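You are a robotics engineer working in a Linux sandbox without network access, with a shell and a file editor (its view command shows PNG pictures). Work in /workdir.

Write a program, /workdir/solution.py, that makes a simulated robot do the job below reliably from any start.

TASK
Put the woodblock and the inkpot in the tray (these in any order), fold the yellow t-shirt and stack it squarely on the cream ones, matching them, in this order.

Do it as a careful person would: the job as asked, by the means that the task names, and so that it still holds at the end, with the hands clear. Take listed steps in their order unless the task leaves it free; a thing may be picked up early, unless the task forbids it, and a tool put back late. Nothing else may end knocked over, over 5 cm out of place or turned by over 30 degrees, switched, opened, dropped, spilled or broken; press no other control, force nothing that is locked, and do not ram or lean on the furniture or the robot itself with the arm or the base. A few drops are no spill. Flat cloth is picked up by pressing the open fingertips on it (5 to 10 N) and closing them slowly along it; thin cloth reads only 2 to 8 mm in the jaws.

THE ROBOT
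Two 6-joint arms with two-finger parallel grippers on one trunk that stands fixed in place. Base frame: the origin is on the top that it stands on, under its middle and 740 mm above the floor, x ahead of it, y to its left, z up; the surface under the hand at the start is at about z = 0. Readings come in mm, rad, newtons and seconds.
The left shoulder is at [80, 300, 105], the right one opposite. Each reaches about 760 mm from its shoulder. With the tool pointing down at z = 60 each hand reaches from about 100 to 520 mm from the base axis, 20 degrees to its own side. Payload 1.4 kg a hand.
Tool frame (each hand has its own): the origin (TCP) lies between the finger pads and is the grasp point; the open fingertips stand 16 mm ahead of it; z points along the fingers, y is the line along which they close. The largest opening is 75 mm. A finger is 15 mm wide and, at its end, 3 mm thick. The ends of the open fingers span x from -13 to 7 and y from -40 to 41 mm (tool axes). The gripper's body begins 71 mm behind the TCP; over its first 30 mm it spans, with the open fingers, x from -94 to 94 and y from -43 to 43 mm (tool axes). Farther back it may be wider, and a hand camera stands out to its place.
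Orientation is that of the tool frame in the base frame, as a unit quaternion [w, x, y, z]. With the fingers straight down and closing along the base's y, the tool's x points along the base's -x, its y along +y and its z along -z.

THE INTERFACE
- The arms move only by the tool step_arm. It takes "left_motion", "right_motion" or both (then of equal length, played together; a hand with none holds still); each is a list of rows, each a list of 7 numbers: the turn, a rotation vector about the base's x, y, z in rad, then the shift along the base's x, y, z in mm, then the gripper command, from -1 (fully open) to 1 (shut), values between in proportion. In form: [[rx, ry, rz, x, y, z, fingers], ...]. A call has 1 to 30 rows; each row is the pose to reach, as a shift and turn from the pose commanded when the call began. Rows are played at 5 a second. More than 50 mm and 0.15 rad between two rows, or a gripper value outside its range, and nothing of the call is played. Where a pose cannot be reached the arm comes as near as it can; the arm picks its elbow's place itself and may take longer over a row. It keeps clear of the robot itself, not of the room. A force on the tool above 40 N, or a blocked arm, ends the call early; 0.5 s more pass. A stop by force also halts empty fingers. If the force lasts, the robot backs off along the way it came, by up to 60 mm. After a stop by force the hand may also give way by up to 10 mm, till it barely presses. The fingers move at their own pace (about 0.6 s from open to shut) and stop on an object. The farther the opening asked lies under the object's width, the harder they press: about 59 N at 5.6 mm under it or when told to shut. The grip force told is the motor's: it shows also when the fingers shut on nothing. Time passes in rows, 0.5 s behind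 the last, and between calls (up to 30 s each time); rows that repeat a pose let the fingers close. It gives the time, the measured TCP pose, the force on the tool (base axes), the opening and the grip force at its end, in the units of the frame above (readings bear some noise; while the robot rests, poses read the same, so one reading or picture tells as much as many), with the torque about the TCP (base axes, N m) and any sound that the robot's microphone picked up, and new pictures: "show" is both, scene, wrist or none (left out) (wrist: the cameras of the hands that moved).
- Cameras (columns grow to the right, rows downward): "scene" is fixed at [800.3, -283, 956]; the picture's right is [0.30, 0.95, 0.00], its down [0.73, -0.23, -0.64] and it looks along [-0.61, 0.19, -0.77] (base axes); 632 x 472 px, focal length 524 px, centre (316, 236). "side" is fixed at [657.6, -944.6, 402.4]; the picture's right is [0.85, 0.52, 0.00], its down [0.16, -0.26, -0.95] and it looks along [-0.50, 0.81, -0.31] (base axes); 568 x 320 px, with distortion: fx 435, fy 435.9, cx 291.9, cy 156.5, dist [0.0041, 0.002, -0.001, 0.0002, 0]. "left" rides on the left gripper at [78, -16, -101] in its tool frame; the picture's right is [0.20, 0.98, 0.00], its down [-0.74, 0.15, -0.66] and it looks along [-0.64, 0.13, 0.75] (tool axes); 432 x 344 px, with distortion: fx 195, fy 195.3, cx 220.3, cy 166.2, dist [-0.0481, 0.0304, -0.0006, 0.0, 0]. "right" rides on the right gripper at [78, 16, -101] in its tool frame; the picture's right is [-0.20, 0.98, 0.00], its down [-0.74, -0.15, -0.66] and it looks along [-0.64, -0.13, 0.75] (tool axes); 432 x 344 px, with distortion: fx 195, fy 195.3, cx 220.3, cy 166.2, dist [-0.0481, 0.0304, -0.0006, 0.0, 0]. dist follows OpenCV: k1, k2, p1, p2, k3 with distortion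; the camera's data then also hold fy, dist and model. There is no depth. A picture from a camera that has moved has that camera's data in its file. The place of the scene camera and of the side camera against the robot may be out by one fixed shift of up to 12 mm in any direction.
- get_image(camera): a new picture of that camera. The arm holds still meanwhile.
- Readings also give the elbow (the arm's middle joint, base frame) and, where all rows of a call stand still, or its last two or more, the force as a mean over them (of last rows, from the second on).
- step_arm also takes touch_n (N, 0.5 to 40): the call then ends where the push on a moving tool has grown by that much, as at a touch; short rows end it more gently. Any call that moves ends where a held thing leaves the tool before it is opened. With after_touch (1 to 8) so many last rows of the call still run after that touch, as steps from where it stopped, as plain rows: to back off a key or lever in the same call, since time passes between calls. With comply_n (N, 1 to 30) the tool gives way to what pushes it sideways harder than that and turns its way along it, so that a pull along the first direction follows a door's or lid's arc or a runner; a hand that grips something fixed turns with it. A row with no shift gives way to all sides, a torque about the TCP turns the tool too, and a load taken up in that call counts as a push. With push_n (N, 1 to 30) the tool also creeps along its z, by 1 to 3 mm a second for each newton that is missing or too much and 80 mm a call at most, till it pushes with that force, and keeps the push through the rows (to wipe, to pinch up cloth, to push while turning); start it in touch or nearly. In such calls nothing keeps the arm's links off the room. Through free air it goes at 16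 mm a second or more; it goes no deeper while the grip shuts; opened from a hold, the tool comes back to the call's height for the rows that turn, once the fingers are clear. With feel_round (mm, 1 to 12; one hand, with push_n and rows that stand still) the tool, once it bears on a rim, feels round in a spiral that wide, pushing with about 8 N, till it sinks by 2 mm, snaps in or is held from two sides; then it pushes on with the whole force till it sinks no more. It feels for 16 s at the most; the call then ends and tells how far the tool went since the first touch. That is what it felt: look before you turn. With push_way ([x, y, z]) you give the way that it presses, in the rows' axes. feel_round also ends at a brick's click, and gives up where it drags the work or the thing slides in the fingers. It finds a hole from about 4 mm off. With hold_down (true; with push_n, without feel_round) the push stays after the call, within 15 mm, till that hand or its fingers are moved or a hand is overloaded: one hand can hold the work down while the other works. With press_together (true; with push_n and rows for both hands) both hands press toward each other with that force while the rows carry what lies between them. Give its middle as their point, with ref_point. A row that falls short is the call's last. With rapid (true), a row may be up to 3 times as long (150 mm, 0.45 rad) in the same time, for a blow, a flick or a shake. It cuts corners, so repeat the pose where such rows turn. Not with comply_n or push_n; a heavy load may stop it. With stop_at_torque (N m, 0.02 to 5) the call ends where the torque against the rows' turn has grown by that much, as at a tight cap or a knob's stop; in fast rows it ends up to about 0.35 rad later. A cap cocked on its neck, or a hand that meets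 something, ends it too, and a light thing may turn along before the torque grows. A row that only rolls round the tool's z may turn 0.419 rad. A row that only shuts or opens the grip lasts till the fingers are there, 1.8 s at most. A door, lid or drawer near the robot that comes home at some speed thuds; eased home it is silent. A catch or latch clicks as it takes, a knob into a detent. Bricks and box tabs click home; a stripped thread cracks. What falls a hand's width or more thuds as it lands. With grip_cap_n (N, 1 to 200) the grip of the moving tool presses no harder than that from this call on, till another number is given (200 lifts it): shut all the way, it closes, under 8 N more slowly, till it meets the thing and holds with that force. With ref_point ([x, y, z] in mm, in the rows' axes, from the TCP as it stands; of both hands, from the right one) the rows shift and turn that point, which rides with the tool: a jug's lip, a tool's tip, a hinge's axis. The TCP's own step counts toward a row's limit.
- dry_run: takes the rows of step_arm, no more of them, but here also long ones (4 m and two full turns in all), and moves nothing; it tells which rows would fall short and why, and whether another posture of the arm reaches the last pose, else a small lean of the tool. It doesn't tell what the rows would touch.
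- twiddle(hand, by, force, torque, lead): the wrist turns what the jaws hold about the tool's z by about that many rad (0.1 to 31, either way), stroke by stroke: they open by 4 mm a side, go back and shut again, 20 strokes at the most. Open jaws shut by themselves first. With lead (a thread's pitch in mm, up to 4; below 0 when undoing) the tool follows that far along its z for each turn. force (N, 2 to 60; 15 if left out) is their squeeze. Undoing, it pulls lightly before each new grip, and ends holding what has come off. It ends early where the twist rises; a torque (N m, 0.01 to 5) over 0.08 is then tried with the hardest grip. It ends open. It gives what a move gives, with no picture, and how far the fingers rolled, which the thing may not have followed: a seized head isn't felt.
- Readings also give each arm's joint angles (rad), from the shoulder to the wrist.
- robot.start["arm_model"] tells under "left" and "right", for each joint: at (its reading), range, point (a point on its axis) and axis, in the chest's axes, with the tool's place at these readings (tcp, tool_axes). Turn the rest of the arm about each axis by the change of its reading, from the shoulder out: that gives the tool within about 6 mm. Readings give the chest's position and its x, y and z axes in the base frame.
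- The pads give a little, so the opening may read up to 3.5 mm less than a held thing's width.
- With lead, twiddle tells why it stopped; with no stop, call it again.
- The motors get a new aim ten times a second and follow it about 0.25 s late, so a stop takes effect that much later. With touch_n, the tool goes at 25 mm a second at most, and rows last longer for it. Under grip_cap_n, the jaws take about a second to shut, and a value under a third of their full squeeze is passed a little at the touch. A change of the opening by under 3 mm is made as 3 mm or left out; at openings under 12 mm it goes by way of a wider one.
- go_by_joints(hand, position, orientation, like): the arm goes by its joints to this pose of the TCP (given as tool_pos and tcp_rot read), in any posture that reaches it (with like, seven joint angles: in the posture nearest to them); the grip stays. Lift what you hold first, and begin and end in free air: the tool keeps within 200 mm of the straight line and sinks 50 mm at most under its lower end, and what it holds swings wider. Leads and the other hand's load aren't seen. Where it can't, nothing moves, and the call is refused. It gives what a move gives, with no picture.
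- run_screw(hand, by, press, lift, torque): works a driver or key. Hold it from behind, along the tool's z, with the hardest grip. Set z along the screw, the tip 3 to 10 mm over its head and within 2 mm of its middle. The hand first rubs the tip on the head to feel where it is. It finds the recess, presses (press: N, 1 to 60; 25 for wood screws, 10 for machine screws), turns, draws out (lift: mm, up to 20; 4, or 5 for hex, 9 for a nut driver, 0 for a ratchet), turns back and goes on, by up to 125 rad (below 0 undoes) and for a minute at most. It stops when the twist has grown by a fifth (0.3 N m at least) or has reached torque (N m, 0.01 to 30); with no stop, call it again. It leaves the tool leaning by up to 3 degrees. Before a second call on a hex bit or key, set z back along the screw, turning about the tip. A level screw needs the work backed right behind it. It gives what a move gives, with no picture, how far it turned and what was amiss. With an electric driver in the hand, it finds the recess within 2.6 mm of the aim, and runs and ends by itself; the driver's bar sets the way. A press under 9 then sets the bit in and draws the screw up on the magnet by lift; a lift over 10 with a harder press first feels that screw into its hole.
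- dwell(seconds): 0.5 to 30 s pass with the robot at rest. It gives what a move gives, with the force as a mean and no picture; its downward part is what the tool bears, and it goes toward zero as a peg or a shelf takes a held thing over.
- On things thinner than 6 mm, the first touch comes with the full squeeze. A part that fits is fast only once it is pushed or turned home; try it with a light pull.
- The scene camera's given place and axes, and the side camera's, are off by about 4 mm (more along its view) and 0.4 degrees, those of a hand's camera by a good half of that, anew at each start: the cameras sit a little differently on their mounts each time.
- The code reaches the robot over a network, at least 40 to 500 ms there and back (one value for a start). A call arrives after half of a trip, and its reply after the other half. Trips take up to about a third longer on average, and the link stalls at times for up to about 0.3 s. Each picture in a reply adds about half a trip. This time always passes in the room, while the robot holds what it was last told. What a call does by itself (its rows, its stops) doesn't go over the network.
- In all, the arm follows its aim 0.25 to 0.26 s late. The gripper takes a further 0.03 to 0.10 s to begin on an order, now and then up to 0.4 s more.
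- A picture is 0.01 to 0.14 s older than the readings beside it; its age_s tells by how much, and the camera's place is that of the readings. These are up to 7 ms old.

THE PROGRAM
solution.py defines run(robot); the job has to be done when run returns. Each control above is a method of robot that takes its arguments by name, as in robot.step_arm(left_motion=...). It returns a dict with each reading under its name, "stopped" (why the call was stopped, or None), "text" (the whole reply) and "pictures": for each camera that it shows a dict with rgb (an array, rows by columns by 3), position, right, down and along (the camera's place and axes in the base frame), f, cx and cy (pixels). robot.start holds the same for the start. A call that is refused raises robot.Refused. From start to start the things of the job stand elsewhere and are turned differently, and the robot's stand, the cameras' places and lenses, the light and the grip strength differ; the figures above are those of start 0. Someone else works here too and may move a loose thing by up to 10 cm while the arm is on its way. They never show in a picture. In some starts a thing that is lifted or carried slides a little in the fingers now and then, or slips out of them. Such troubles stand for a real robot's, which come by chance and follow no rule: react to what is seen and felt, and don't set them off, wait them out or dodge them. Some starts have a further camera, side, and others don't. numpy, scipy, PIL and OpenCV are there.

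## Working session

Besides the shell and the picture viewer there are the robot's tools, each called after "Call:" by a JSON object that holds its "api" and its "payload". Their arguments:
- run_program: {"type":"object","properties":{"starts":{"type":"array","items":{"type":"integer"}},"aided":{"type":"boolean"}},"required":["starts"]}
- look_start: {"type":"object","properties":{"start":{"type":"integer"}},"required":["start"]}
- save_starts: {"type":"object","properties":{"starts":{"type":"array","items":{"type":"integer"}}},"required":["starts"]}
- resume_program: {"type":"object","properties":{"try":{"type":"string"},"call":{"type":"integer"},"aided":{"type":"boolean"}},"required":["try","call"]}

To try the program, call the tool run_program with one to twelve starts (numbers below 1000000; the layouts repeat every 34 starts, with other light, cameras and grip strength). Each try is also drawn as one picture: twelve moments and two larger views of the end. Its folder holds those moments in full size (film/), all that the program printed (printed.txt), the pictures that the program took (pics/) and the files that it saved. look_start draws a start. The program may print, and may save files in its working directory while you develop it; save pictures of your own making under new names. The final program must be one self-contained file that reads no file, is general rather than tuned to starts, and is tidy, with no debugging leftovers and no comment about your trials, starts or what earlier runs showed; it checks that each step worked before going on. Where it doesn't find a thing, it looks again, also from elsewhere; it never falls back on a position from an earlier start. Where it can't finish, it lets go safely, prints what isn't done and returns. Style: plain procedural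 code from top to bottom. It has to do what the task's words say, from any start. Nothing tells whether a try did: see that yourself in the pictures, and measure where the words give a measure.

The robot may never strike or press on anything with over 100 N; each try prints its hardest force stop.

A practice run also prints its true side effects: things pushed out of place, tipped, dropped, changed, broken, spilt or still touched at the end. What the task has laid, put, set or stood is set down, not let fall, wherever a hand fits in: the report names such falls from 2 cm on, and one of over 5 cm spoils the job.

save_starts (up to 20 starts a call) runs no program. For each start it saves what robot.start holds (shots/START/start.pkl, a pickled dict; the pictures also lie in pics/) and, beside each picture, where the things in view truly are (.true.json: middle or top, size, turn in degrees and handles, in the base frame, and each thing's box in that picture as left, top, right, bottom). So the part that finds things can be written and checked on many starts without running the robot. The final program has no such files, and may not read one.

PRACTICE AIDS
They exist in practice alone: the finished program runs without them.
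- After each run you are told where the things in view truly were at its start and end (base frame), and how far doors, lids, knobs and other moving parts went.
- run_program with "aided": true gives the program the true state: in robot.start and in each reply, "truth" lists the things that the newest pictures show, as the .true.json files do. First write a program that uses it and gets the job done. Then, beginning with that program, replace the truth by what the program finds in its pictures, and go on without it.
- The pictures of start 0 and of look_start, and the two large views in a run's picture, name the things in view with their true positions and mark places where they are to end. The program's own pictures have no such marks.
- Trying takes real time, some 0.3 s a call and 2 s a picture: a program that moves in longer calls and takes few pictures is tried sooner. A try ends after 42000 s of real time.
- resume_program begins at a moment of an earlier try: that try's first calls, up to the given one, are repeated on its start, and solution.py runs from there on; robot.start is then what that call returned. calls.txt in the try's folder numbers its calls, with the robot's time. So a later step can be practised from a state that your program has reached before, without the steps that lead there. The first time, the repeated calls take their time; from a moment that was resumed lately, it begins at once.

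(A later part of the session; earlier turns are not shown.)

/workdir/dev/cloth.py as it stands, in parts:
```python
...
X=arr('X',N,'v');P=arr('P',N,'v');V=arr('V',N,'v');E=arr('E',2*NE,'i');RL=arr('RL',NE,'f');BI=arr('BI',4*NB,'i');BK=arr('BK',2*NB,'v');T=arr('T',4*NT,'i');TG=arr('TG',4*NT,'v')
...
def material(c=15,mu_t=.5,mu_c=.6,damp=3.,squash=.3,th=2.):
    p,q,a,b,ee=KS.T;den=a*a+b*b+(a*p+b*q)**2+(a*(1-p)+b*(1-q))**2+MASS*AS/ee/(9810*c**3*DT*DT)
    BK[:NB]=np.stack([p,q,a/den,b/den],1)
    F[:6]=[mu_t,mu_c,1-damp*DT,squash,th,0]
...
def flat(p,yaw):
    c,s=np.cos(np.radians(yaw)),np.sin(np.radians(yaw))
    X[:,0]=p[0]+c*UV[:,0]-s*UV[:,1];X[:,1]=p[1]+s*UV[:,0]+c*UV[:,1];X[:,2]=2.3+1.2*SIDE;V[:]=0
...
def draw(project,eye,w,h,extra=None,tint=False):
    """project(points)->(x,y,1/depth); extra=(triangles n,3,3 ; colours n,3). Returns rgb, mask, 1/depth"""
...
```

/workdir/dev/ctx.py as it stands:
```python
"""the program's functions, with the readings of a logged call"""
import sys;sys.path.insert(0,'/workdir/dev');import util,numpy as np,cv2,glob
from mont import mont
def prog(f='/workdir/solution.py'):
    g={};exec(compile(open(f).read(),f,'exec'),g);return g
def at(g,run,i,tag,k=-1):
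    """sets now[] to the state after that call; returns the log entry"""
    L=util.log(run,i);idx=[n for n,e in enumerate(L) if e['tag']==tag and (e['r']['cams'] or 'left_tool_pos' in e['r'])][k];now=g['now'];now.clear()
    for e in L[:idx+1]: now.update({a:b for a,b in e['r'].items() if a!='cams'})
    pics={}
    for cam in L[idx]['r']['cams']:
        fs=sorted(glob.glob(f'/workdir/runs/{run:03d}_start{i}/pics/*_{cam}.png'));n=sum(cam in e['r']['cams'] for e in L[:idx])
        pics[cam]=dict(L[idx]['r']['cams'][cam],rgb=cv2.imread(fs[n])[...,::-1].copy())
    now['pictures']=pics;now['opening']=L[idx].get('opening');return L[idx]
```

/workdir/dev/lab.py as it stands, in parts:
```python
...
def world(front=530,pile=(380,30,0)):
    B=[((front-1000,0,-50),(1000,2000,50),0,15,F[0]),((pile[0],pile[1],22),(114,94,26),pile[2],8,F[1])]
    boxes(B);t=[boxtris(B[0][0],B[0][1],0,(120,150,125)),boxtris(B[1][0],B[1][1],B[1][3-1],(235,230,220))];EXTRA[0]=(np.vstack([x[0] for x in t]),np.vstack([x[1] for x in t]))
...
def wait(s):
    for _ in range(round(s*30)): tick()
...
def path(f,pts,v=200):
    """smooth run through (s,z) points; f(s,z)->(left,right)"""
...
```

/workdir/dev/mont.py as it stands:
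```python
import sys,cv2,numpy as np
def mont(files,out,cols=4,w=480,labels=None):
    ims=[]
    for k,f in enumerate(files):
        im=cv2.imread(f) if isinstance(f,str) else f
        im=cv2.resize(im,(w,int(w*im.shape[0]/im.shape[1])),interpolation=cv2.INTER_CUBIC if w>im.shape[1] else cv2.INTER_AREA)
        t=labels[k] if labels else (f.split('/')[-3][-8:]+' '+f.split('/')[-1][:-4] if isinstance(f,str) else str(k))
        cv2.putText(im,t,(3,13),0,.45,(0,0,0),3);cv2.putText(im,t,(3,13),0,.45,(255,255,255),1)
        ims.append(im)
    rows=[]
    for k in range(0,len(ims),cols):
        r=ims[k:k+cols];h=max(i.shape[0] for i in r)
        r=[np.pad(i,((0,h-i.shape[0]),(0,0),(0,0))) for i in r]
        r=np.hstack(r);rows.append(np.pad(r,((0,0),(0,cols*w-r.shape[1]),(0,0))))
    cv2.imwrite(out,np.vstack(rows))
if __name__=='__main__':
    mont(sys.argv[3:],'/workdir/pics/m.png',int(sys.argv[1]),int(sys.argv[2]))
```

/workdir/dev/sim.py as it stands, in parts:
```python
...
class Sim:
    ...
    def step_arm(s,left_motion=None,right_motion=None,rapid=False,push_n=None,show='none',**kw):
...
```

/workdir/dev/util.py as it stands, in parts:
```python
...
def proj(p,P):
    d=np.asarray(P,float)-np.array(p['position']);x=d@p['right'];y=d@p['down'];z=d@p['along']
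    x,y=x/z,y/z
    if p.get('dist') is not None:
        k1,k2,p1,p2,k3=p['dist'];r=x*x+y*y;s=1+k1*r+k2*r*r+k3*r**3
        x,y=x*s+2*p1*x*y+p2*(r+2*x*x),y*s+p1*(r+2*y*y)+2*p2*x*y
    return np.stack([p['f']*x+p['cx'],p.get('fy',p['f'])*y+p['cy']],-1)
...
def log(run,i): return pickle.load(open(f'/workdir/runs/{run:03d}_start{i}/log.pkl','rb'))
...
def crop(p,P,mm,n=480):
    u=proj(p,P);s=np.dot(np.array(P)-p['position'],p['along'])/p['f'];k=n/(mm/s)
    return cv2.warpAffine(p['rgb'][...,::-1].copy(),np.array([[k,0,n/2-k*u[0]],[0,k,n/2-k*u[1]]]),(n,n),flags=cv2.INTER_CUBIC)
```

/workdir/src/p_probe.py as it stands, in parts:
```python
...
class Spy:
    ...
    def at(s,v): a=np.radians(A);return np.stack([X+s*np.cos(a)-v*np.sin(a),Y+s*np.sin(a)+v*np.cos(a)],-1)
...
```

View /workdir/pics/m.png

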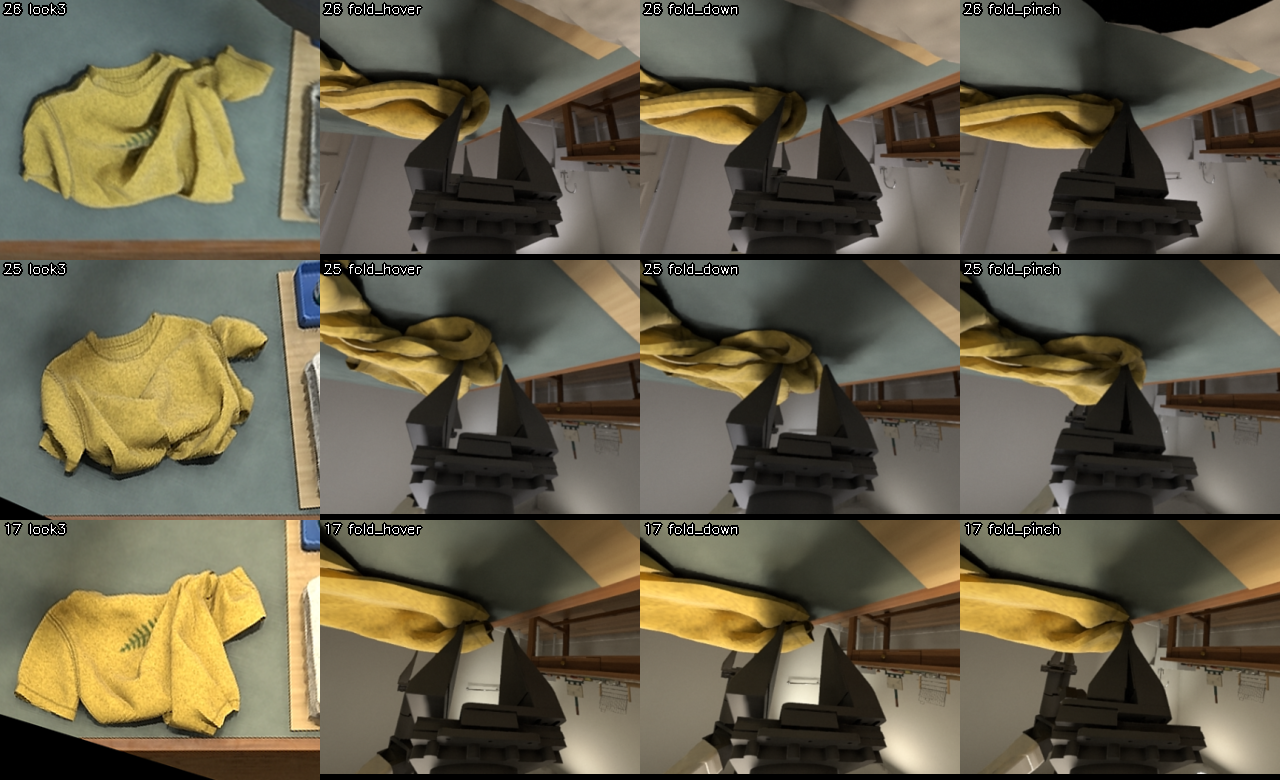

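```bash
cd /workdir
cat dev/cloth.py dev/lab.py dev/t5.py
```

```text
"""local two-layer shirt (XPBD) + rasteriser"""
import numpy as np,cv2
from scipy.spatial import Delaunay
from jit import jit,arr
H0=11.5
def pattern():
    half=[((0,56),'s'),((42,142),'s'),((122,246),'o'),((192,192),'s'),((176,165),'s'),((440,165),'o')]
    pts=[(np.array(p,float),k) for p,k in half];pts+=[(np.array([p[0],-p[1]]),k) for (p,_),k in zip(pts[::-1],['s','s','o','s','s','n'])]
    out=[];key={};U=[];side=[];T=[]
    for face,depth in ((1,58),(-1,13)):
        B=[];seam=[]
        for i,(p,k) in enumerate(pts):
            q=pts[(i+1)%len(pts)][0]
            if k=='n':
                t=np.linspace(0,np.pi,200);c=np.stack([depth*np.sin(t),-56*np.cos(t)],1);s=np.r_[0,np.cumsum(np.linalg.norm(np.diff(c,axis=0),axis=1))];n=round(s[-1]/H0)
                seg=[c[np.searchsorted(s,s[-1]*j/n)] for j in range(n)]
            else: n=max(1,round(np.linalg.norm(q-p)/H0));seg=[p+(q-p)*j/n for j in range(n)]
            B+=seg;seam+=[k=='s' or j==0 for j in range(n)]
        B=np.array(B);poly=B.astype(np.float32)
        rg=np.random.RandomState(face+5)
        G=np.array([(u+(j%2)*H0/2,j*H0*.866) for j in range(-26,27) for u in np.arange(0,440,H0)])+rg.randn(53*39,2)*.5
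        G=G[[cv2.pointPolygonTest(poly,tuple(map(float,g)),True)>H0*.55 for g in G]]
        Q=np.vstack([B,G])
        for it in range(6):
            t=Delaunay(Q).simplices;t=t[[cv2.pointPolygonTest(poly,tuple(map(float,c)),True)>1 for c in Q[t].mean(1)]]
            if it==5: break
            s=np.zeros_like(Q);n=np.zeros(len(Q))
            for a in range(3): np.add.at(s,t[:,a],Q[t].sum(1)-Q[t[:,a]]);np.add.at(n,t[:,a],2)
            Q[len(B):]=(s/n[:,None])[len(B):]
        ix=[]
        for j,q in enumerate(Q):
            sm=j<len(B) and seam[j];k=(round(q[0],2),round(q[1],2))
            if sm and k in key: ix.append(key[k]);continue
            ix.append(len(U));U.append(q);side.append(0 if sm else face)
            if sm: key[k]=ix[-1]
        a,b=Q[t[:,1]]-Q[t[:,0]],Q[t[:,2]]-Q[t[:,0]];f=(a[:,0]*b[:,1]-a[:,1]*b[:,0])*face<0;t[f]=t[f][:,::-1]
        T+=[(*np.array(ix)[x],face) for x in t]
    return np.array(U),np.array(side),np.array(T)
UV,SIDE,TRI=pattern();N=len(UV);NT=len(TRI)
ed={}
for t in TRI:
    for k in range(3): ed.setdefault(tuple(sorted((t[k],t[(k+1)%3]))),[]).append(t[(k+2)%3])
rg=np.random.RandomState(0);EL=list(ed);rg.shuffle(EL);NE=len(EL);BL=[(*e,*ed[e]) for e in EL if len(ed[e])==2];NB=len(BL)
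X=arr('X',N,'v');P=arr('P',N,'v');V=arr('V',N,'v');E=arr('E',2*NE,'i');RL=arr('RL',NE,'f');BI=arr('BI',4*NB,'i');BK=arr('BK',2*NB,'v');T=arr('T',4*NT,'i');TG=arr('TG',4*NT,'v')
HEAD=arr('HEAD',32768,'i');NEXT=arr('NEXT',NT,'i');CEN=arr('CEN',NT,'v');MAXC=200000;CI=arr('CI',2*MAXC,'i');CS=arr('CS',MAXC,'f');K=arr('K',16,'i');F=arr('F',16,'f')
BOX=arr('BOX',64,'v');AT=arr('AT',256,'i');AW=arr('AW',256,'v');AP=arr('AP',256,'v');AV=arr('AV',256,'v')
UVV=arr('UVV',N,'v');UVT=arr('UVT',NT,'v');UVV[:,:2]=UV;UVV[:,2]=SIDE;UVT[:,:2]=UV[TRI[:,:3]].mean(1);UVT[:,2]=TRI[:,3]
E[:]=np.array(EL).ravel();RL[:]=[np.linalg.norm(UV[a]-UV[b]) for a,b in EL];BI[:]=np.array(BL).ravel();T[:]=TRI.ravel()
def cot(a,b): return a@b/abs(a[0]*b[1]-a[1]*b[0])
def area(a,b): return abs(a[0]*b[1]-a[1]*b[0])/2
MASS=sum(area(UV[t[1]]-UV[t[0]],UV[t[2]]-UV[t[0]]) for t in TRI)/N;DT=1/1500
KS=[];AS=[]
for a,b,c,d in BL:
    e=UV[b]-UV[a];c1,c2,c3,c4=cot(e,UV[c]-UV[a]),cot(e,UV[d]-UV[a]),cot(-e,UV[c]-UV[b]),cot(-e,UV[d]-UV[b])
    KS.append([c1/(c1+c3),c2/(c2+c4),(c1+c3)/np.sqrt(e@e),(c2+c4)/np.sqrt(e@e),e@e]);AS.append(area(e,UV[c]-UV[a])+area(e,UV[d]-UV[a]))
KS=np.array(KS);AS=np.array(AS)
def material(c=15,mu_t=.5,mu_c=.6,damp=3.,squash=.3,th=2.):
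    p,q,a,b,ee=KS.T;den=a*a+b*b+(a*p+b*q)**2+(a*(1-p)+b*(1-q))**2+MASS*AS/ee/(9810*c**3*DT*DT)
    BK[:NB]=np.stack([p,q,a/den,b/den],1)
    F[:6]=[mu_t,mu_c,1-damp*DT,squash,th,0]
@jit
def geom():
    for t in range(0,4*NT,4):
        a=X[T[t]];u=X[T[t+1]]-a;v=X[T[t+2]]-a;n=cross(u,v);s=1/(dot(n,n)+1e-6)
        TG[t]=a;TG[t+1]=n*sqrt(s);TG[t+2]=cross(v,n)*s;TG[t+3]=cross(n,u)*s
@jit
def broad():
    geom()
    for i in range(32768): HEAD[i]=-1
    for t in range(NT):
        c=(X[T[4*t]]+X[T[4*t+1]]+X[T[4*t+2]])*.333333;CEN[t]=c;c=c*.08
        h=(int(c.x)&31)|((int(c.y)&31)<<5)|((int(c.z)&31)<<10);NEXT[t]=HEAD[h];HEAD[h]=t
    m=0
    for i in range(N):
        p=X[i];c=p*.08;cx=int(c.x);cy=int(c.y);cz=int(c.z)
        for z in range(cz-1,cz+2):
            for y in range(cy-1,cy+2):
                for x in range(cx-1,cx+2):
                    t=HEAD[(x&31)|((y&31)<<5)|((z&31)<<10)]
                    while t>=0:
                        r=p-CEN[t]
                        if dot(r,r)<130:
                            q=4*t;r=p-TG[q];d=dot(r,TG[q+1]);u=dot(r,TG[q+2]);v=dot(r,TG[q+3])
                            if abs(d)<6 and min(u,v,1-u-v)>-.33 and T[q]!=i and T[q+1]!=i and T[q+2]!=i and m<MAXC:
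                                CI[2*m]=i;CI[2*m+1]=q;CS[m]=1.
                                r=UVV[i]-UVT[t]
                                if d<0 or r.x*r.x+r.y*r.y<70 and UVV[i].z*UVT[t].z<0: CS[m]=-1.
                                m+=1
                        t=NEXT[t]
    K[0]=m
@jit
def sub():
    g=vec(0,0,-9810*1.0)*DT;f=F[2];sq=F[3]*.5;th=F[4]
    for i in range(N):
        v=(V[i]+g)*f;P[i]=X[i];X[i]=X[i]+v*DT
    for k in range(NB):
        q=4*k;a=BI[q];b=BI[q+1];c=BI[q+2];d=BI[q+3];w=BK[k];o=X[a]
        e=X[b]-o;u=cross(e,X[c]-o);v=cross(X[d]-o,e);s=1/sqrt(vec(dot(u,u),dot(v,v),dot(e,e),1)+1e-4);u=u*s.x;v=v*s.y
        h=sqrt(max(dot(u,v)*.5+.5,1e-4));h=min(max(dot(cross(u,v),e)*s.z/(2*h*(1+h)),-1),1);h=h*(4-.86*h*h)
        u=u*(h*w.z);v=v*(h*w.w)
        X[c]+=u;X[d]+=v;r=u*w.x+v*w.y;X[b]-=r;X[a]=o-u-v+r
    for k in range(NE):
        a=E[2*k];b=E[2*k+1];r=X[b]-X[a];e=1-RL[k]/sqrt(dot(r,r));r=r*max(e*.5,e*sq)
        X[a]+=r;X[b]-=r
    for k in range(K[2]):
        q=AT[k];a=T[q];b=T[q+1];c=T[q+2];w=AW[k];AP[k]+=AV[k]
        r=(AP[k]-X[a]*w.x-X[b]*w.y-X[c]*w.z)*w.w
        X[a]+=r*w.x;X[b]+=r*w.y;X[c]+=r*w.z
    geom()
    for k in range(K[0]):
        i=CI[2*k];q=CI[2*k+1];r=X[i]-TG[q];n=TG[q+1]*CS[k];h=dot(r,n)
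        if h>th+.3: continue
        u=dot(r,TG[q+2]).x;v=dot(r,TG[q+3]).x;w=1-u-v;o=min(u,v,w)
        if o<-.03:
            if h<0: CS[k]=-CS[k]
            if o<-.2: continue
        u=max(u,0);v=max(v,0);w=max(w,0);s=1/(u+v+w);u*=s;v*=s;w*=s
        a=T[q];b=T[q+1];c=T[q+2];r=X[i]-X[a]*w-X[b]*u-X[c]*v
        if o<-.03:
            h=sqrt(dot(r,r))+1e-6;n=r/h
        else: h=dot(r,n)
        if h>=th: continue
        e=min(th-h,1.);m=r-(P[i]-P[a]*w-P[b]*u-P[c]*v);mn=dot(m,n);m=m-n*mn
        e=min(e,max(-mn,0)+.06)
        r=(n*e-m*min(1,F[1]*e/(sqrt(dot(m,m))+1e-9)))/(1+u*u+v*v+w*w)
        X[i]+=r;X[a]-=r*w;X[b]-=r*u;X[c]-=r*v
    for k in range(0,4*K[1],4):
        o=BOX[k];hs=BOX[k+1];ax=BOX[k+2];ay=vec(-ax.y,ax.x,0);rad=BOX[k+3].x
        for i in range(N):
            r=X[i]-o
            if r.z>hs.z+rad: continue
            r=vec(dot(r,ax),dot(r,ay),r.z);r=r-min(max(r,-hs),hs);h=sqrt(dot(r,r))
            if h>=rad or h<1e-6: continue
            n=(ax*r.x+ay*r.y+vec(0,0,r.z))/h;e=rad-h;m=X[i]-P[i];m=m-n*dot(m,n)
            X[i]+=n*e-m*min(1,BOX[k+3].y*e/(sqrt(dot(m,m))+1e-9))
    top=0.
    for i in range(N):
        v=(X[i]-P[i])/DT;V[i]=v;top+=dot(v,v)
    F[5]=sqrt(top/N)
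@jit
def advance(n:int):
    for j in range(n):
        broad()
        for k in range(10): sub()
def boxes(L):
    """(centre, half size, yaw deg, rounding, mu)"""
    for k,(c,h,yaw,rad,mu) in enumerate(L):
        BOX[4*k:4*k+4]=[[*c,0],[*(np.array(h)-rad),0],[np.cos(np.radians(yaw)),np.sin(np.radians(yaw)),0,0],[rad+1,mu,0,0]]
    K[1]=len(L)
def flat(p,yaw):
    c,s=np.cos(np.radians(yaw)),np.sin(np.radians(yaw))
    X[:,0]=p[0]+c*UV[:,0]-s*UV[:,1];X[:,1]=p[1]+s*UV[:,0]+c*UV[:,1];X[:,2]=2.3+1.2*SIDE;V[:]=0
def hits(p):
    """layers under the point p, top first: (z, triangle, weights)"""
    A=X[TRI[:,:3],:3].astype(float);u=A[:,1]-A[:,0];v=A[:,2]-A[:,0];r=np.array(p[:2])-A[:,0,:2];d=u[:,0]*v[:,1]-u[:,1]*v[:,0]+1e-9
    a=(r[:,0]*v[:,1]-r[:,1]*v[:,0])/d;b=(u[:,0]*r[:,1]-u[:,1]*r[:,0])/d;W=np.stack([1-a-b,a,b],1)
    return sorted([(W[t]@A[t,:,2],t,W[t]) for t in np.where(W.min(1)>=0)[0]],key=lambda x:-x[0])
def near(u,v,face=1): return int(np.argmin(np.hypot(UV[:,0]-u,UV[:,1]-v)+1000*(SIDE==-face)))
# ---- rasteriser: screen triangles -> triangle id and weights per pixel
MW=1400;ZB=arr('ZB',MW*1000,'f');IB=arr('IB',MW*1000,'v');SV=arr('SV',3*NT+9000,'v')
@jit
def raster(n:int,w:int,h:int):
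    for i in range(w*h): ZB[i]=0.
    for t in range(n):
        a=SV[3*t];b=SV[3*t+1];c=SV[3*t+2];lo=min(a,b,c);hi=max(a,b,c)
        if lo.z<=0: continue
        u=b-a;v=c-a;d=1/(u.x*v.y-u.y*v.x+1e-9)
        for y in range(max(int(lo.y)+1,0),min(int(hi.y)+1,h)):
            for x in range(max(int(lo.x)+1,0),min(int(hi.x)+1,w)):
                rx=x-a.x;ry=y-a.y;p=(rx*v.y-ry*v.x)*d;q=(u.x*ry-u.y*rx)*d
                if min(p,q,1-p-q)>=-1e-4:
                    z=a.z+p*u.z+q*v.z
                    if z>ZB[y*w+x]: ZB[y*w+x]=z;IB[y*w+x]=vec(p*b.z/z,q*c.z/z,t)
def texture(face):
    im=np.zeros((450,520,3),np.uint8);im[:]=(225,185,70);c=lambda u,v:(int(v+260),int(u));dk=(170,135,50)
    cv2.line(im,c(418,-170),c(418,170),dk,2)
    for r in (0,): cv2.ellipse(im,c(0,0),(78,80 if face>0 else 30),0,0,180,dk,3)
    for s in (1,-1): cv2.polylines(im,[np.array([c(26,130*s),c(90,131*s),c(140,142*s),c(172,166*s)])],False,dk,2);cv2.line(im,c(92,232*s),c(175,186*s),dk,2)
    if face>0:
        for v in range(-55,56,11): cv2.line(im,c(128+v*.15,v-6),c(172+v*.15,v+4),(70,105,60),5)
    return im
TEX=np.stack([texture(1),texture(-1)]).astype(np.float32)
def draw(project,eye,w,h,extra=None,tint=False):
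    """project(points)->(x,y,1/depth); extra=(triangles n,3,3 ; colours n,3). Returns rgb, mask, 1/depth"""
    A=X[:,:3].astype(float);S=project(A)[TRI[:,:3]].reshape(-1,3)
    if extra is not None: S=np.vstack([S,project(extra[0].reshape(-1,3))])
    SV[:len(S),:3]=S;raster(len(S)//3,w,h)
    z=ZB[:w*h].reshape(h,w).copy();m=z>0;I=IB[:w*h].reshape(h,w,4)[m];t=I[:,2].astype(int);col=np.zeros((len(t),3));c=t<NT
    fn=np.cross(A[TRI[:,1]]-A[TRI[:,0]],A[TRI[:,2]]-A[TRI[:,0]]);vn=np.zeros_like(A)
    for k in range(3): np.add.at(vn,TRI[:,k],fn)
    tc=t[c];W=np.stack([1-I[c,0]-I[c,1],I[c,0],I[c,1]],1)[...,None];v=TRI[tc,:3]
    n=(vn[v]*W).sum(1);n/=np.linalg.norm(n,axis=1,keepdims=True)+1e-9;uv=(UV[v]*W).sum(1);out=((eye-A[v[:,0]])*fn[tc]).sum(1)>0;n[~out]*=-1
    back=(TRI[tc,3]<0)|~out;tx=TEX[back.astype(int),np.clip(uv[:,0],0,449).astype(int),np.clip(uv[:,1]+260,0,519).astype(int)]
    if tint: tx[TRI[tc,3]<0]*=[1,.72,.9];tx[abs(uv[:,1])>131+np.clip(uv[:,0]-110,0,70)*.6]*=[.8,1,2.4]
    col[c]=tx*(.55+.47*np.clip(n@[.35,.3,.887],-.5,1))[:,None]
    if extra is not None: col[~c]=extra[1][t[~c]-NT]
    im=np.zeros((h,w,3),np.float32);im[m]=col
    return im,m,z
def view(c,look=(0,0,-1),up=(-1,0,0),mm=700,n=420,extra=None):
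    a=np.array(look,float);a/=np.linalg.norm(a);r=np.cross(a,up);r/=np.linalg.norm(r);d=np.cross(a,r);eye=np.array(c)-a*4000;k=2*n/mm*4000
    def project(A): A=A-eye;z=A@a;return np.stack([n+k*(A@r)/z,n+k*(A@d)/z,1/z],1)
    im,m,z=draw(project,eye,2*n,2*n,extra,True);im[~m]=(110,125,110)
    dep=np.where(m,1/np.maximum(z,1e-9),4600).astype(np.float32);im*=np.clip(1-np.clip(dep-cv2.GaussianBlur(cv2.erode(dep,np.ones((3,3))),(0,0),2)-2,0,8)/20,0,1)[...,None]
    return cv2.resize(np.clip(im,0,255).astype(np.uint8),(n,n),interpolation=cv2.INTER_AREA)[...,::-1].copy()
material()
if __name__=='__main__':
    import time;from mont import mont
    print(N,NT,NE,NB);boxes([((0,0,-50),(2000,2000,50),0,8,.5)]);flat((100,0),0);t=time.time();advance(150);print(time.time()-t,K[0],F[5],X[:,2].max(),np.ptp(X[UV[:,0]>400,1]))
    ims=[view((320,0,0)),view((320,0,0),(-1,.5,-.5),(0,0,1))]
    k=0;J=[near(97,235),near(97,-235)]
    for j in J:
        for z,t,w in hits(X[j]): AT[k]=4*t;AW[k]=[*w,1/(w@w)];AP[k]=[*X[j,:2],z,0];k+=1
    K[2]=k
    for d,s in (((0,0,450),2),((0,0,0),1.5),((-100,0,-100),1),((-345,0,-345),2),((0,0,0),.5)):
        AV[:k,:3]=np.array(d)/(s*1500);t=time.time();advance(int(s*150));print((time.time()-t)/s,K[0],F[5],X[:,2].min(),X[:,2].max())
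        ims.append(view(X[:,:3].mean(0),(-1,.7,-.5),(0,0,1)))
    K[2]=0;advance(150);print(F[5],X[:,2].max());ims.append(view(X[:,:3].mean(0)))
    mont(ims,'/workdir/pics/m.png',4,420)
"""strategy bench: two point-like hands on the local shirt"""
from cloth import *
import cloth
from mont import mont
from scipy.spatial.transform import Rotation as Rot
from kin import *
A3=lambda *a:np.array(a,float)
def tool(yaw,tilt=0): return Rz(np.radians(yaw))@Ry(-np.radians(tilt))@DOWN
HANDS={h:dict(p=A3(0,0,900),R=DOWN,at=[]) for h in 'lr'};IMS=[];LAB=[];EXTRA=[None]
def boxtris(c,h,yaw,col):
    v=np.array([[x,y,z] for x in(-1,1) for y in(-1,1) for z in(-1,1)])*h@Rz(np.radians(yaw)).T+c
    f=[(1,3,7,5,1),(0,1,3,2,.7),(4,5,7,6,.8),(0,1,5,4,.6),(2,3,7,6,.75)]
    return np.array([v[[q[0],q[k],q[k+1]]] for q in f for k in(1,2)]),np.array([np.array(col)*q[4] for q in f for k in(1,2)])
def world(front=530,pile=(380,30,0)):
    B=[((front-1000,0,-50),(1000,2000,50),0,15,F[0]),((pile[0],pile[1],22),(114,94,26),pile[2],8,F[1])]
    boxes(B);t=[boxtris(B[0][0],B[0][1],0,(120,150,125)),boxtris(B[1][0],B[1][1],B[1][3-1],(235,230,220))];EXTRA[0]=(np.vstack([x[0] for x in t]),np.vstack([x[1] for x in t]))
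def tick():
    k=0
    for H in HANDS.values():
        for t,w,q,cur in H['at']:
            new=H['p']+H['R']@q;AT[k]=4*t;AW[k]=[*w,1/(w@w)];AP[k,:3]=cur;AV[k,:3]=(new-cur)/50;cur[:]=new;k+=1
    K[2]=k;advance(5)
def wait(s):
    for _ in range(round(s*30)): tick()
def go(l=None,r=None,v=250,dl=None,dr=None):
    """straight moves; dl, dr: rotation vectors (deg)"""
    G={h:(HANDS[h]['p'].copy(),HANDS[h]['R'],A3(*p),np.radians(d if d is not None else [0,0,0])) for h,p,d in(('l',l,dl),('r',r,dr)) if p is not None}
    n=int(max(np.linalg.norm(g[2]-g[0]) for g in G.values())/v*30)+3;s=0
    ts=np.convolve(np.r_[np.zeros(4),np.arange(1,n+1)/n,np.ones(4)],np.ones(5)/5,'valid')
    for s in ts:
        for h,(p0,R0,p1,d) in G.items(): HANDS[h]['p']=p0+(p1-p0)*s;HANDS[h]['R']=Rot.from_rotvec(d*s).as_matrix()@R0
        tick()
def pinch(l=None,r=None,w=45,layers=99):
    """l, r: (x, y, heading of closing line)"""
    J=[]
    for h,a in(('l',l),('r',r)):
        if a is None: continue
        R=tool(a[2]-90);p=A3(a[0],a[1],0);hs=hits(p);z0=hs[-1][0]-1 if hs else 0;p[2]=z0+16;HANDS[h].update(p=p,R=R,at=[])
        for x in(-6,5):
            for s in(-1,0,1):
                c=p+R@[x,s*w/2,0];hs=hits(c)[:layers];n=len(hs)
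                for k,(z,t,wt) in enumerate(hs):
                    cur=A3(c[0],c[1],z);q0=R.T@(cur-p);m=n-1-k
                    q1=A3(x,s*(1.6+2.2*m),16-1.5-2*m) if s else A3(x,0,16-w/2+1-2.2*m)
                    HANDS[h]['at'].append([t,wt,q0.copy(),cur]);J.append((HANDS[h]['at'][-1],q0,q1,A3(x,s*w/2,16-1.2-2.1*m),s))
    for u in np.arange(1,7)/6:
        for a,q0,q1,qp,s in J: a[2][:]=q0+(qp-q0)*u
        tick()
    for u in np.arange(1,25)/24:
        for a,q0,q1,qp,s in J: a[2][:]=qp+(q1-qp)*(u if s else np.sqrt(1-(1-u)**2))
        tick()
def let(hs='lr'):
    for h in hs: HANDS[h]['at']=[]
    wait(.8)
def shot(tag,kind='t',mm=650):
    c=(X[:,:3].min(0)+X[:,:3].max(0))/2
    for k in kind: IMS.append(view(c,*{'t':((0,0,-1),(-1,0,0)),'o':((-1,.6,-.55),(0,0,1)),'b':((1,-.5,-.4),(0,0,1)),'x':((-1,0,-.12),(0,0,1)),'y':((0,1,-.12),(0,0,1)),'n':((1,0,-.12),(0,0,1))}[k],mm=mm,n=320,extra=EXTRA[0]));LAB.append(tag)
def done(cols=6,out='/workdir/pics/m.png'): mont(IMS,out,cols,320,LAB)
def at(u,v): return X[near(u,v),:3].astype(float)
def save(f): np.save(f,X)
def load(f): X[:]=np.load(f);V[:]=0
def height(c,yaw=0,n=200):
    """height map (2 mm cells, rows along the axis) and the u,v,face seen there"""
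    R=Rz(np.radians(yaw))
    def project(A): A=(A-[c[0],c[1],0])@R;return np.stack([n/2+A[:,1]/2,n/2+A[:,0]/2,(A[:,2]+1000)/1000],1)
    _,m,z=draw(project,A3(c[0],c[1],5000),n,n);t=IB[:n*n].reshape(n,n,4)[...,2].astype(int)*m
    return np.where(m,z*1000-1000,0),m,UVT[t]
def judge(c,yaw=0,z0=48):
    z,m,uv=height(c,yaw);r,k=np.nonzero(m);x,y=(r-100)*2.,(k-100)*2.;inner=cv2.erode(m.astype(np.uint8),np.ones((15,15)))>0
    g=np.hypot(*np.gradient(z,2));A=(X[:,:3]-[c[0],c[1],0])@Rz(np.radians(yaw));nk=(A[near(0,60)]+A[near(0,-60)])/2
    ys=[y[(x>a)&(x<a+30)] for a in(-90,60)]
    return dict(W=np.ptp(y),L=np.ptp(x),y0=y.min(),y1=y.max(),x0=x.min(),x1=x.max(),wn=np.ptp(ys[0]),wf=np.ptp(ys[1]),fill=100*m.sum()*4/np.ptp(x)/np.ptp(y),neck=nk[1]-(y.min()+y.max())/2,top=z.max()-z0,med=np.median(z[m])-z0,sd=z[inner].std(),steep=100*(g[inner]>.58).mean())
def fmt(d): return ' '.join('%s %.0f'%kv for kv in d.items())
def path(f,pts,v=200):
    """smooth run through (s,z) points; f(s,z)->(left,right)"""
    pts=np.array(pts,float);d=np.r_[0,np.cumsum(np.linalg.norm(np.diff(pts[:,:2],axis=0),axis=1)+1e-3)];n=int(d[-1]/v*30)+1
    Q=np.stack([np.interp(np.r_[np.zeros(5),np.linspace(0,d[-1],n),np.full(5,d[-1])],d,pts[:,k]) for k in range(pts.shape[1])],1)
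    Q=np.stack([np.convolve(Q[:,k],np.ones(6)/6,'valid') for k in range(Q.shape[1])],1);R0={h:HANDS[h]['R'] for h in 'lr'}
    for q in Q:
        o=f(*q)
        for k,h in enumerate('lr'):
            HANDS[h]['p']=A3(*o[k])
            if len(o)>2: HANDS[h]['R']=Rot.from_rotvec(np.radians(o[2])).as_matrix()@R0[h]
        tick()
from lab import *
import sys,os
MAT=[(15,.5,.6),(13,.8,.4),(17,.4,.8)];mi=int(sys.argv[1]);mat=MAT[mi];material(*mat);px,py=380,130;world(900,(px,py,0))
f='/tmp/G%d.npy'%mi
if not os.path.exists(f):
    flat((150,-330),0);wait(.8);u,v=34,100
    pinch((*at(u,v)[:2],0),(*at(u,-v)[:2],0),w=40);sep=2*v+3
    F2=lambda s,z,t=0:((230+s,-330+sep/2,z),(230+s,-330-sep/2,z),(0,-t,0))
    go(*F2(100,460)[:2],dl=(0,-40,0),dr=(0,-40,0));go(*F2(-60,440)[:2]);wait(.7)
    path(F2,[(-60,440,0),(-25,402,0),(200,185,0),(205,175,0),(10,30,-40),(0,22,-40)],220);let();save(f)
for name,(hl,inl,hr,inr,w) in eval(open('/tmp/var.txt').read()).items():
    load(f);x0,x1=at(0,60)[0],X[:,0].max();yc=at(100,0)[1]
    pinch((x1-inl,yc+88,hl),(x0+inr,yc+88,hr),w=w);d=x1-inl-x0-inr;xn=px-112+inr;xf=xn+d
    go((x1-inl,yc,380),(x0+inr,yc,380));go((xf,py+90,410),(xn,py+90,410));wait(1);shot('hang','x',500)
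    F2=lambda s,z,t=0:((xf,py+s,48+z),(xn,py+s,48+z))
    path(F2,[(90,362,0),(70,335,0),(-100,180,0),(64,35,0),(66,28,0)],200)
    let();shot(name,'tx',330);print(mi,name,fmt(judge((px,py))))
done(3,'/tmp/o%d.png'%mi)
```

```bash
cd /workdir; python3 - <<'E'
import sys;sys.path.insert(0,'dev');from ctx import *
np.set_printoptions(precision=0,suppress=True,linewidth=200)
g=prog();ims=[];labs=[]
for i in [19,15,13,1,18]:
    out=[]
    for t in('shoulder_pinch','hang','half'):
        at(g,6,i,t,0);out.append((round(np.linalg.norm(g['tip_of']('left')-g['tip_of']('right'))),np.array(g['attitude_of']('left')),np.array(g['attitude_of']('right'))))
    print(i,out)
    e=at(g,6,i,'hang',-1);p=g['now']['pictures'].get('side');P=(g['tip_of']('left')+g['tip_of']('right'))/2
    ims.append(util.crop(p,P-[0,0,200],560,340) if p else np.zeros((340,340,3),np.uint8));labs.append('%d hang side'%i)
    e=at(g,6,i,'look3',1 if p else 0);p=g['now']['pictures'].get('side');c=util.yel(e)['centre']
    ims.append(util.crop(p,c,440,340) if p else np.zeros((340,340,3),np.uint8));labs.append('half side')
    e=at(g,6,i,'shoulder_pinch',0);ims.append(g['now']['pictures']['right']['rgb'][:,44:388,::-1].copy());labs.append('pinch right')
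    e=at(g,6,i,'hang',0);ims.append(g['now']['pictures']['right']['rgb'][:,44:388,::-1].copy());labs.append('hang right')
    e=at(g,6,i,'half',0);ims.append(g['now']['pictures']['right']['rgb'][:,44:388,::-1].copy());labs.append('half right')
mont(ims,'pics/m.png',5,270,labs)
E
```

```text
19 [(215, array([-97.,  11.,   2.]), array([83., 10., -1.])), (221, array([-91.,  57.,  38.]), array([ 91.,  15., -63.])), (223, array([-89.,   7.,   3.]), array([90., 10., -2.]))]
15 [(206, array([-90.,  22.,   1.]), array([-90.,  -0.,   1.])), (215, array([-72.,  82.,   0.]), array([-71.,  48.,  45.])), (215, array([-70.,  27.,   0.]), array([-69.,   1.,   1.]))]
13 [(192, array([-91.,  29.,   3.]), array([-96.,  -0.,   1.])), (199, array([-67.,  80.,  -5.]), array([-70.,  47.,  45.])), (204, array([-65.,  28.,  -1.]), array([-69.,   1.,  -0.]))]
1 [(216, array([-84.,  11.,   2.]), array([96., 10., -2.])), (217, array([-72.,  68.,  -1.]), array([112.,  15., -62.])), (227, array([-69.,  11.,   0.]), array([110.,   8.,  -2.]))]
18 [(186, array([-96.,  28.,   1.]), array([-95.,  -0.,   1.])), (195, array([-76.,  82.,  -1.]), array([-76.,  50.,  44.])), (196, array([-75.,  27.,   1.]), array([-74.,  -1.,   2.]))]
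```

View /workdir/pics/m.png

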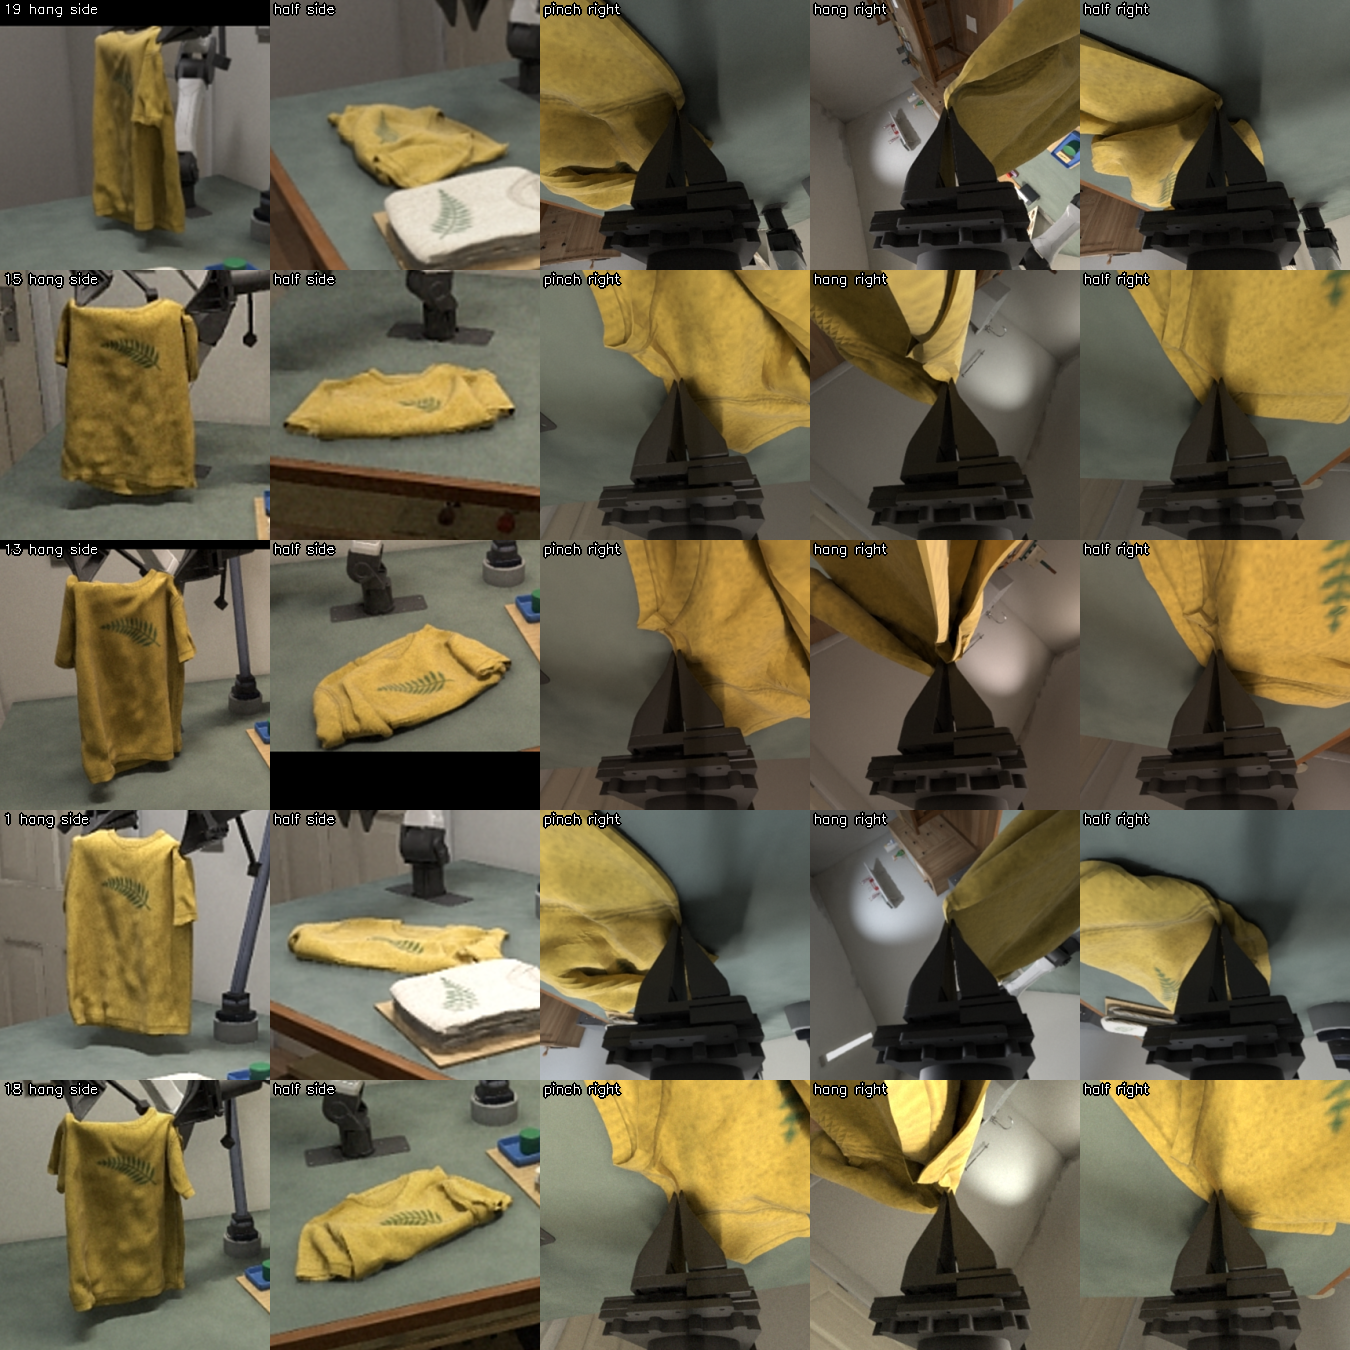

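```bash
cd /workdir; cp solution.py dev/probe006.py; cat > dev/replay.py <<'E'
"""real rows of run 6 on the local cloth, drawn from the real cameras"""
import os,sys;os.environ['Q']='1'
from ctx import *
import sim,lab,cloth
from lab import X,V,Rz,Rot
g=prog('/workdir/dev/probe006.py');mat=eval(sys.argv[1]);ims=[];labs=[];np.set_printoptions(precision=0,suppress=True,linewidth=200)
def both(s,i,tag,k,cam,P,mm):
    at(g,6,i,tag,k);p=g['now']['pictures'][cam];a=util.crop(p,P,mm,300);q=dict(p,dist=None)
    def project(A): d=A-q['position'];z=d@q['along'];return np.c_[(util.proj(q,A)-util.proj(q,P))*300/mm*((P-q['position'])@q['along'])/q['f']+150,1/z]
    im,m,z=cloth.draw(project,q['position'],300,300);im[~m]=(120,130,120);ims.extend([a,np.clip(im,0,255).astype(np.uint8)[...,::-1].copy()]);labs.extend(['%d %s'%(i,tag),'local'])
for i in map(int,sys.argv[3:]):
    s=sim.Sim(i,g);cloth.material(*mat);p=s.T['cream1'];lab.world(s.front,(*p['centre'][:2],p['yaw']-90));s.dragged=True;s.picture=lambda n:None;L=util.log(6,i)
    N={n[0]:n[1:] for e in L[::-1] for n in e.get('notes',[]) if isinstance(n[0],str)};col=N['collar'][1]+[*N['collar'][3],0]
    cloth.flat(col[:2],col[2]);lab.world(2000,(-900,0,0));lab.wait(.6);go=False
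    def pose(r,h): return np.array(r[h+'_tool_pos']),Rot.from_quat(np.roll(r[h+'_tcp_rot'],-1)).as_matrix()
    for e in L:
        if 'left_tool_pos' not in e['r']: continue
        go=go or e['tag']=='shoulder_pinch'
        if go:
            a=dict(e['args']);a.pop('show',None)
            for h in sim.HS:
                s.c[h]=(*pose(last['r'],h),last['opening'][h]);m=a.get(h+'_motion')
                if m:
                    m=np.array(m);err=pose(e['r'],h)[0]-s.c[h][0]-m[-1,3:6];m[:,3:6]+=np.linspace(0,1,len(m)+1)[1:,None]*err*[1,1,'push_n' not in a];a[h+'_motion']=m.tolist()
            s.step_arm(**a);P=(s.c['left'][0]+s.c['right'][0])/2
            if e['tag']=='hang':
                both(s,i,'hang',-1,'side',P-[0,0,200],560);lab.world(s.front,(*p['centre'][:2],p['yaw']-90));O=N['O'][0]
                print(i,'hang hem',[[*g['in_frame'](O,c).round().astype(int).tolist(),int(c[2])] for c in (lab.at(440,-166),lab.at(440,166))],'real',[[*g['in_frame'](O,c).round().astype(int).tolist(),int(c[2])] for c in N['hang'][1][:2]])
            if e['tag']=='half_let':
                lab.wait(1);O2=N['O2'][0];A=g['in_frame'](O2,X[:,:2]);both(s,i,'look3',0,'scene',np.array([*g['placed'](O2,70,0),10]),480)
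                print('   far',A[abs(A[:,1])<30,0].max().round(),'near',A[:,0].min().round(),'top',X[:,2].max().round(),'real',N['half far'][0][2],N['half far'][2].min(),N['half far'][5]);break
        last=e
mont(ims,sys.argv[2],4,300,labs)
E
cd dev; (python3 replay.py "(15,.5,.6)" /workdir/pics/m1.png 19 15 13 1 18 > /tmp/a.txt 2>&1 & python3 replay.py "(19,.8,.8)" /workdir/pics/m2.png 19 15 13 1 18 > /tmp/b.txt 2>&1; wait); cat /tmp/a.txt /tmp/b.txt
```

```text
19 hang hem [[-63, -134, 44], [-59, 135, 32]] real [[6, -88, 36], [-77, 79, 42]]
   far 174.0 near -49.0 top 37.0 real 150.5 -52.5 51.0
15 hang hem [[-38, -137, 48], [-65, 122, 35]] real [[-45, -161, 70], [-17, 114, 36]]
   far 181.0 near -55.0 top 41.0 real 185.5 -28.5 39.0
13 hang hem [[-29, -141, 36], [-67, 106, 11]] real [[6, -137, 47], [-39, 76, 14]]
   far 185.0 near -49.0 top 44.0 real 174.5 -54.5 42.0
1 hang hem [[-23, -126, 43], [-64, 132, 38]] real [[6, -102, 56], [-63, 125, 44]]
   far 182.0 near -55.0 top 21.0 real 174.5 -42.5 40.0
18 hang hem [[-39, -141, 49], [-53, 111, 32]] real [[-8, -158, 74], [-45, 86, 26]]
   far 182.0 near -36.0 top 35.0 real 171.5 -50.5 55.0
19 hang hem [[-18, -136, 44], [-14, 118, 30]] real [[6, -88, 36], [-77, 79, 42]]
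   far 181.0 near -52.0 top 27.0 real 150.5 -52.5 51.0
15 hang hem [[-48, -136, 47], [-73, 125, 36]] real [[-45, -161, 70], [-17, 114, 36]]
   far 186.0 near -54.0 top 24.0 real 185.5 -28.5 39.0
13 hang hem [[-31, -143, 37], [-61, 109, 10]] real [[6, -137, 47], [-39, 76, 14]]
   far 188.0 near -46.0 top 43.0 real 174.5 -54.5 42.0
1 hang hem [[-31, -128, 43], [-79, 130, 38]] real [[6, -102, 56], [-63, 125, 44]]
   far 181.0 near -51.0 top 25.0 real 174.5 -42.5 40.0
18 hang hem [[-49, -139, 47], [-68, 113, 33]] real [[-8, -158, 74], [-45, 86, 26]]
   far 192.0 near -29.0 top 59.0 real 171.5 -50.5 55.0
```

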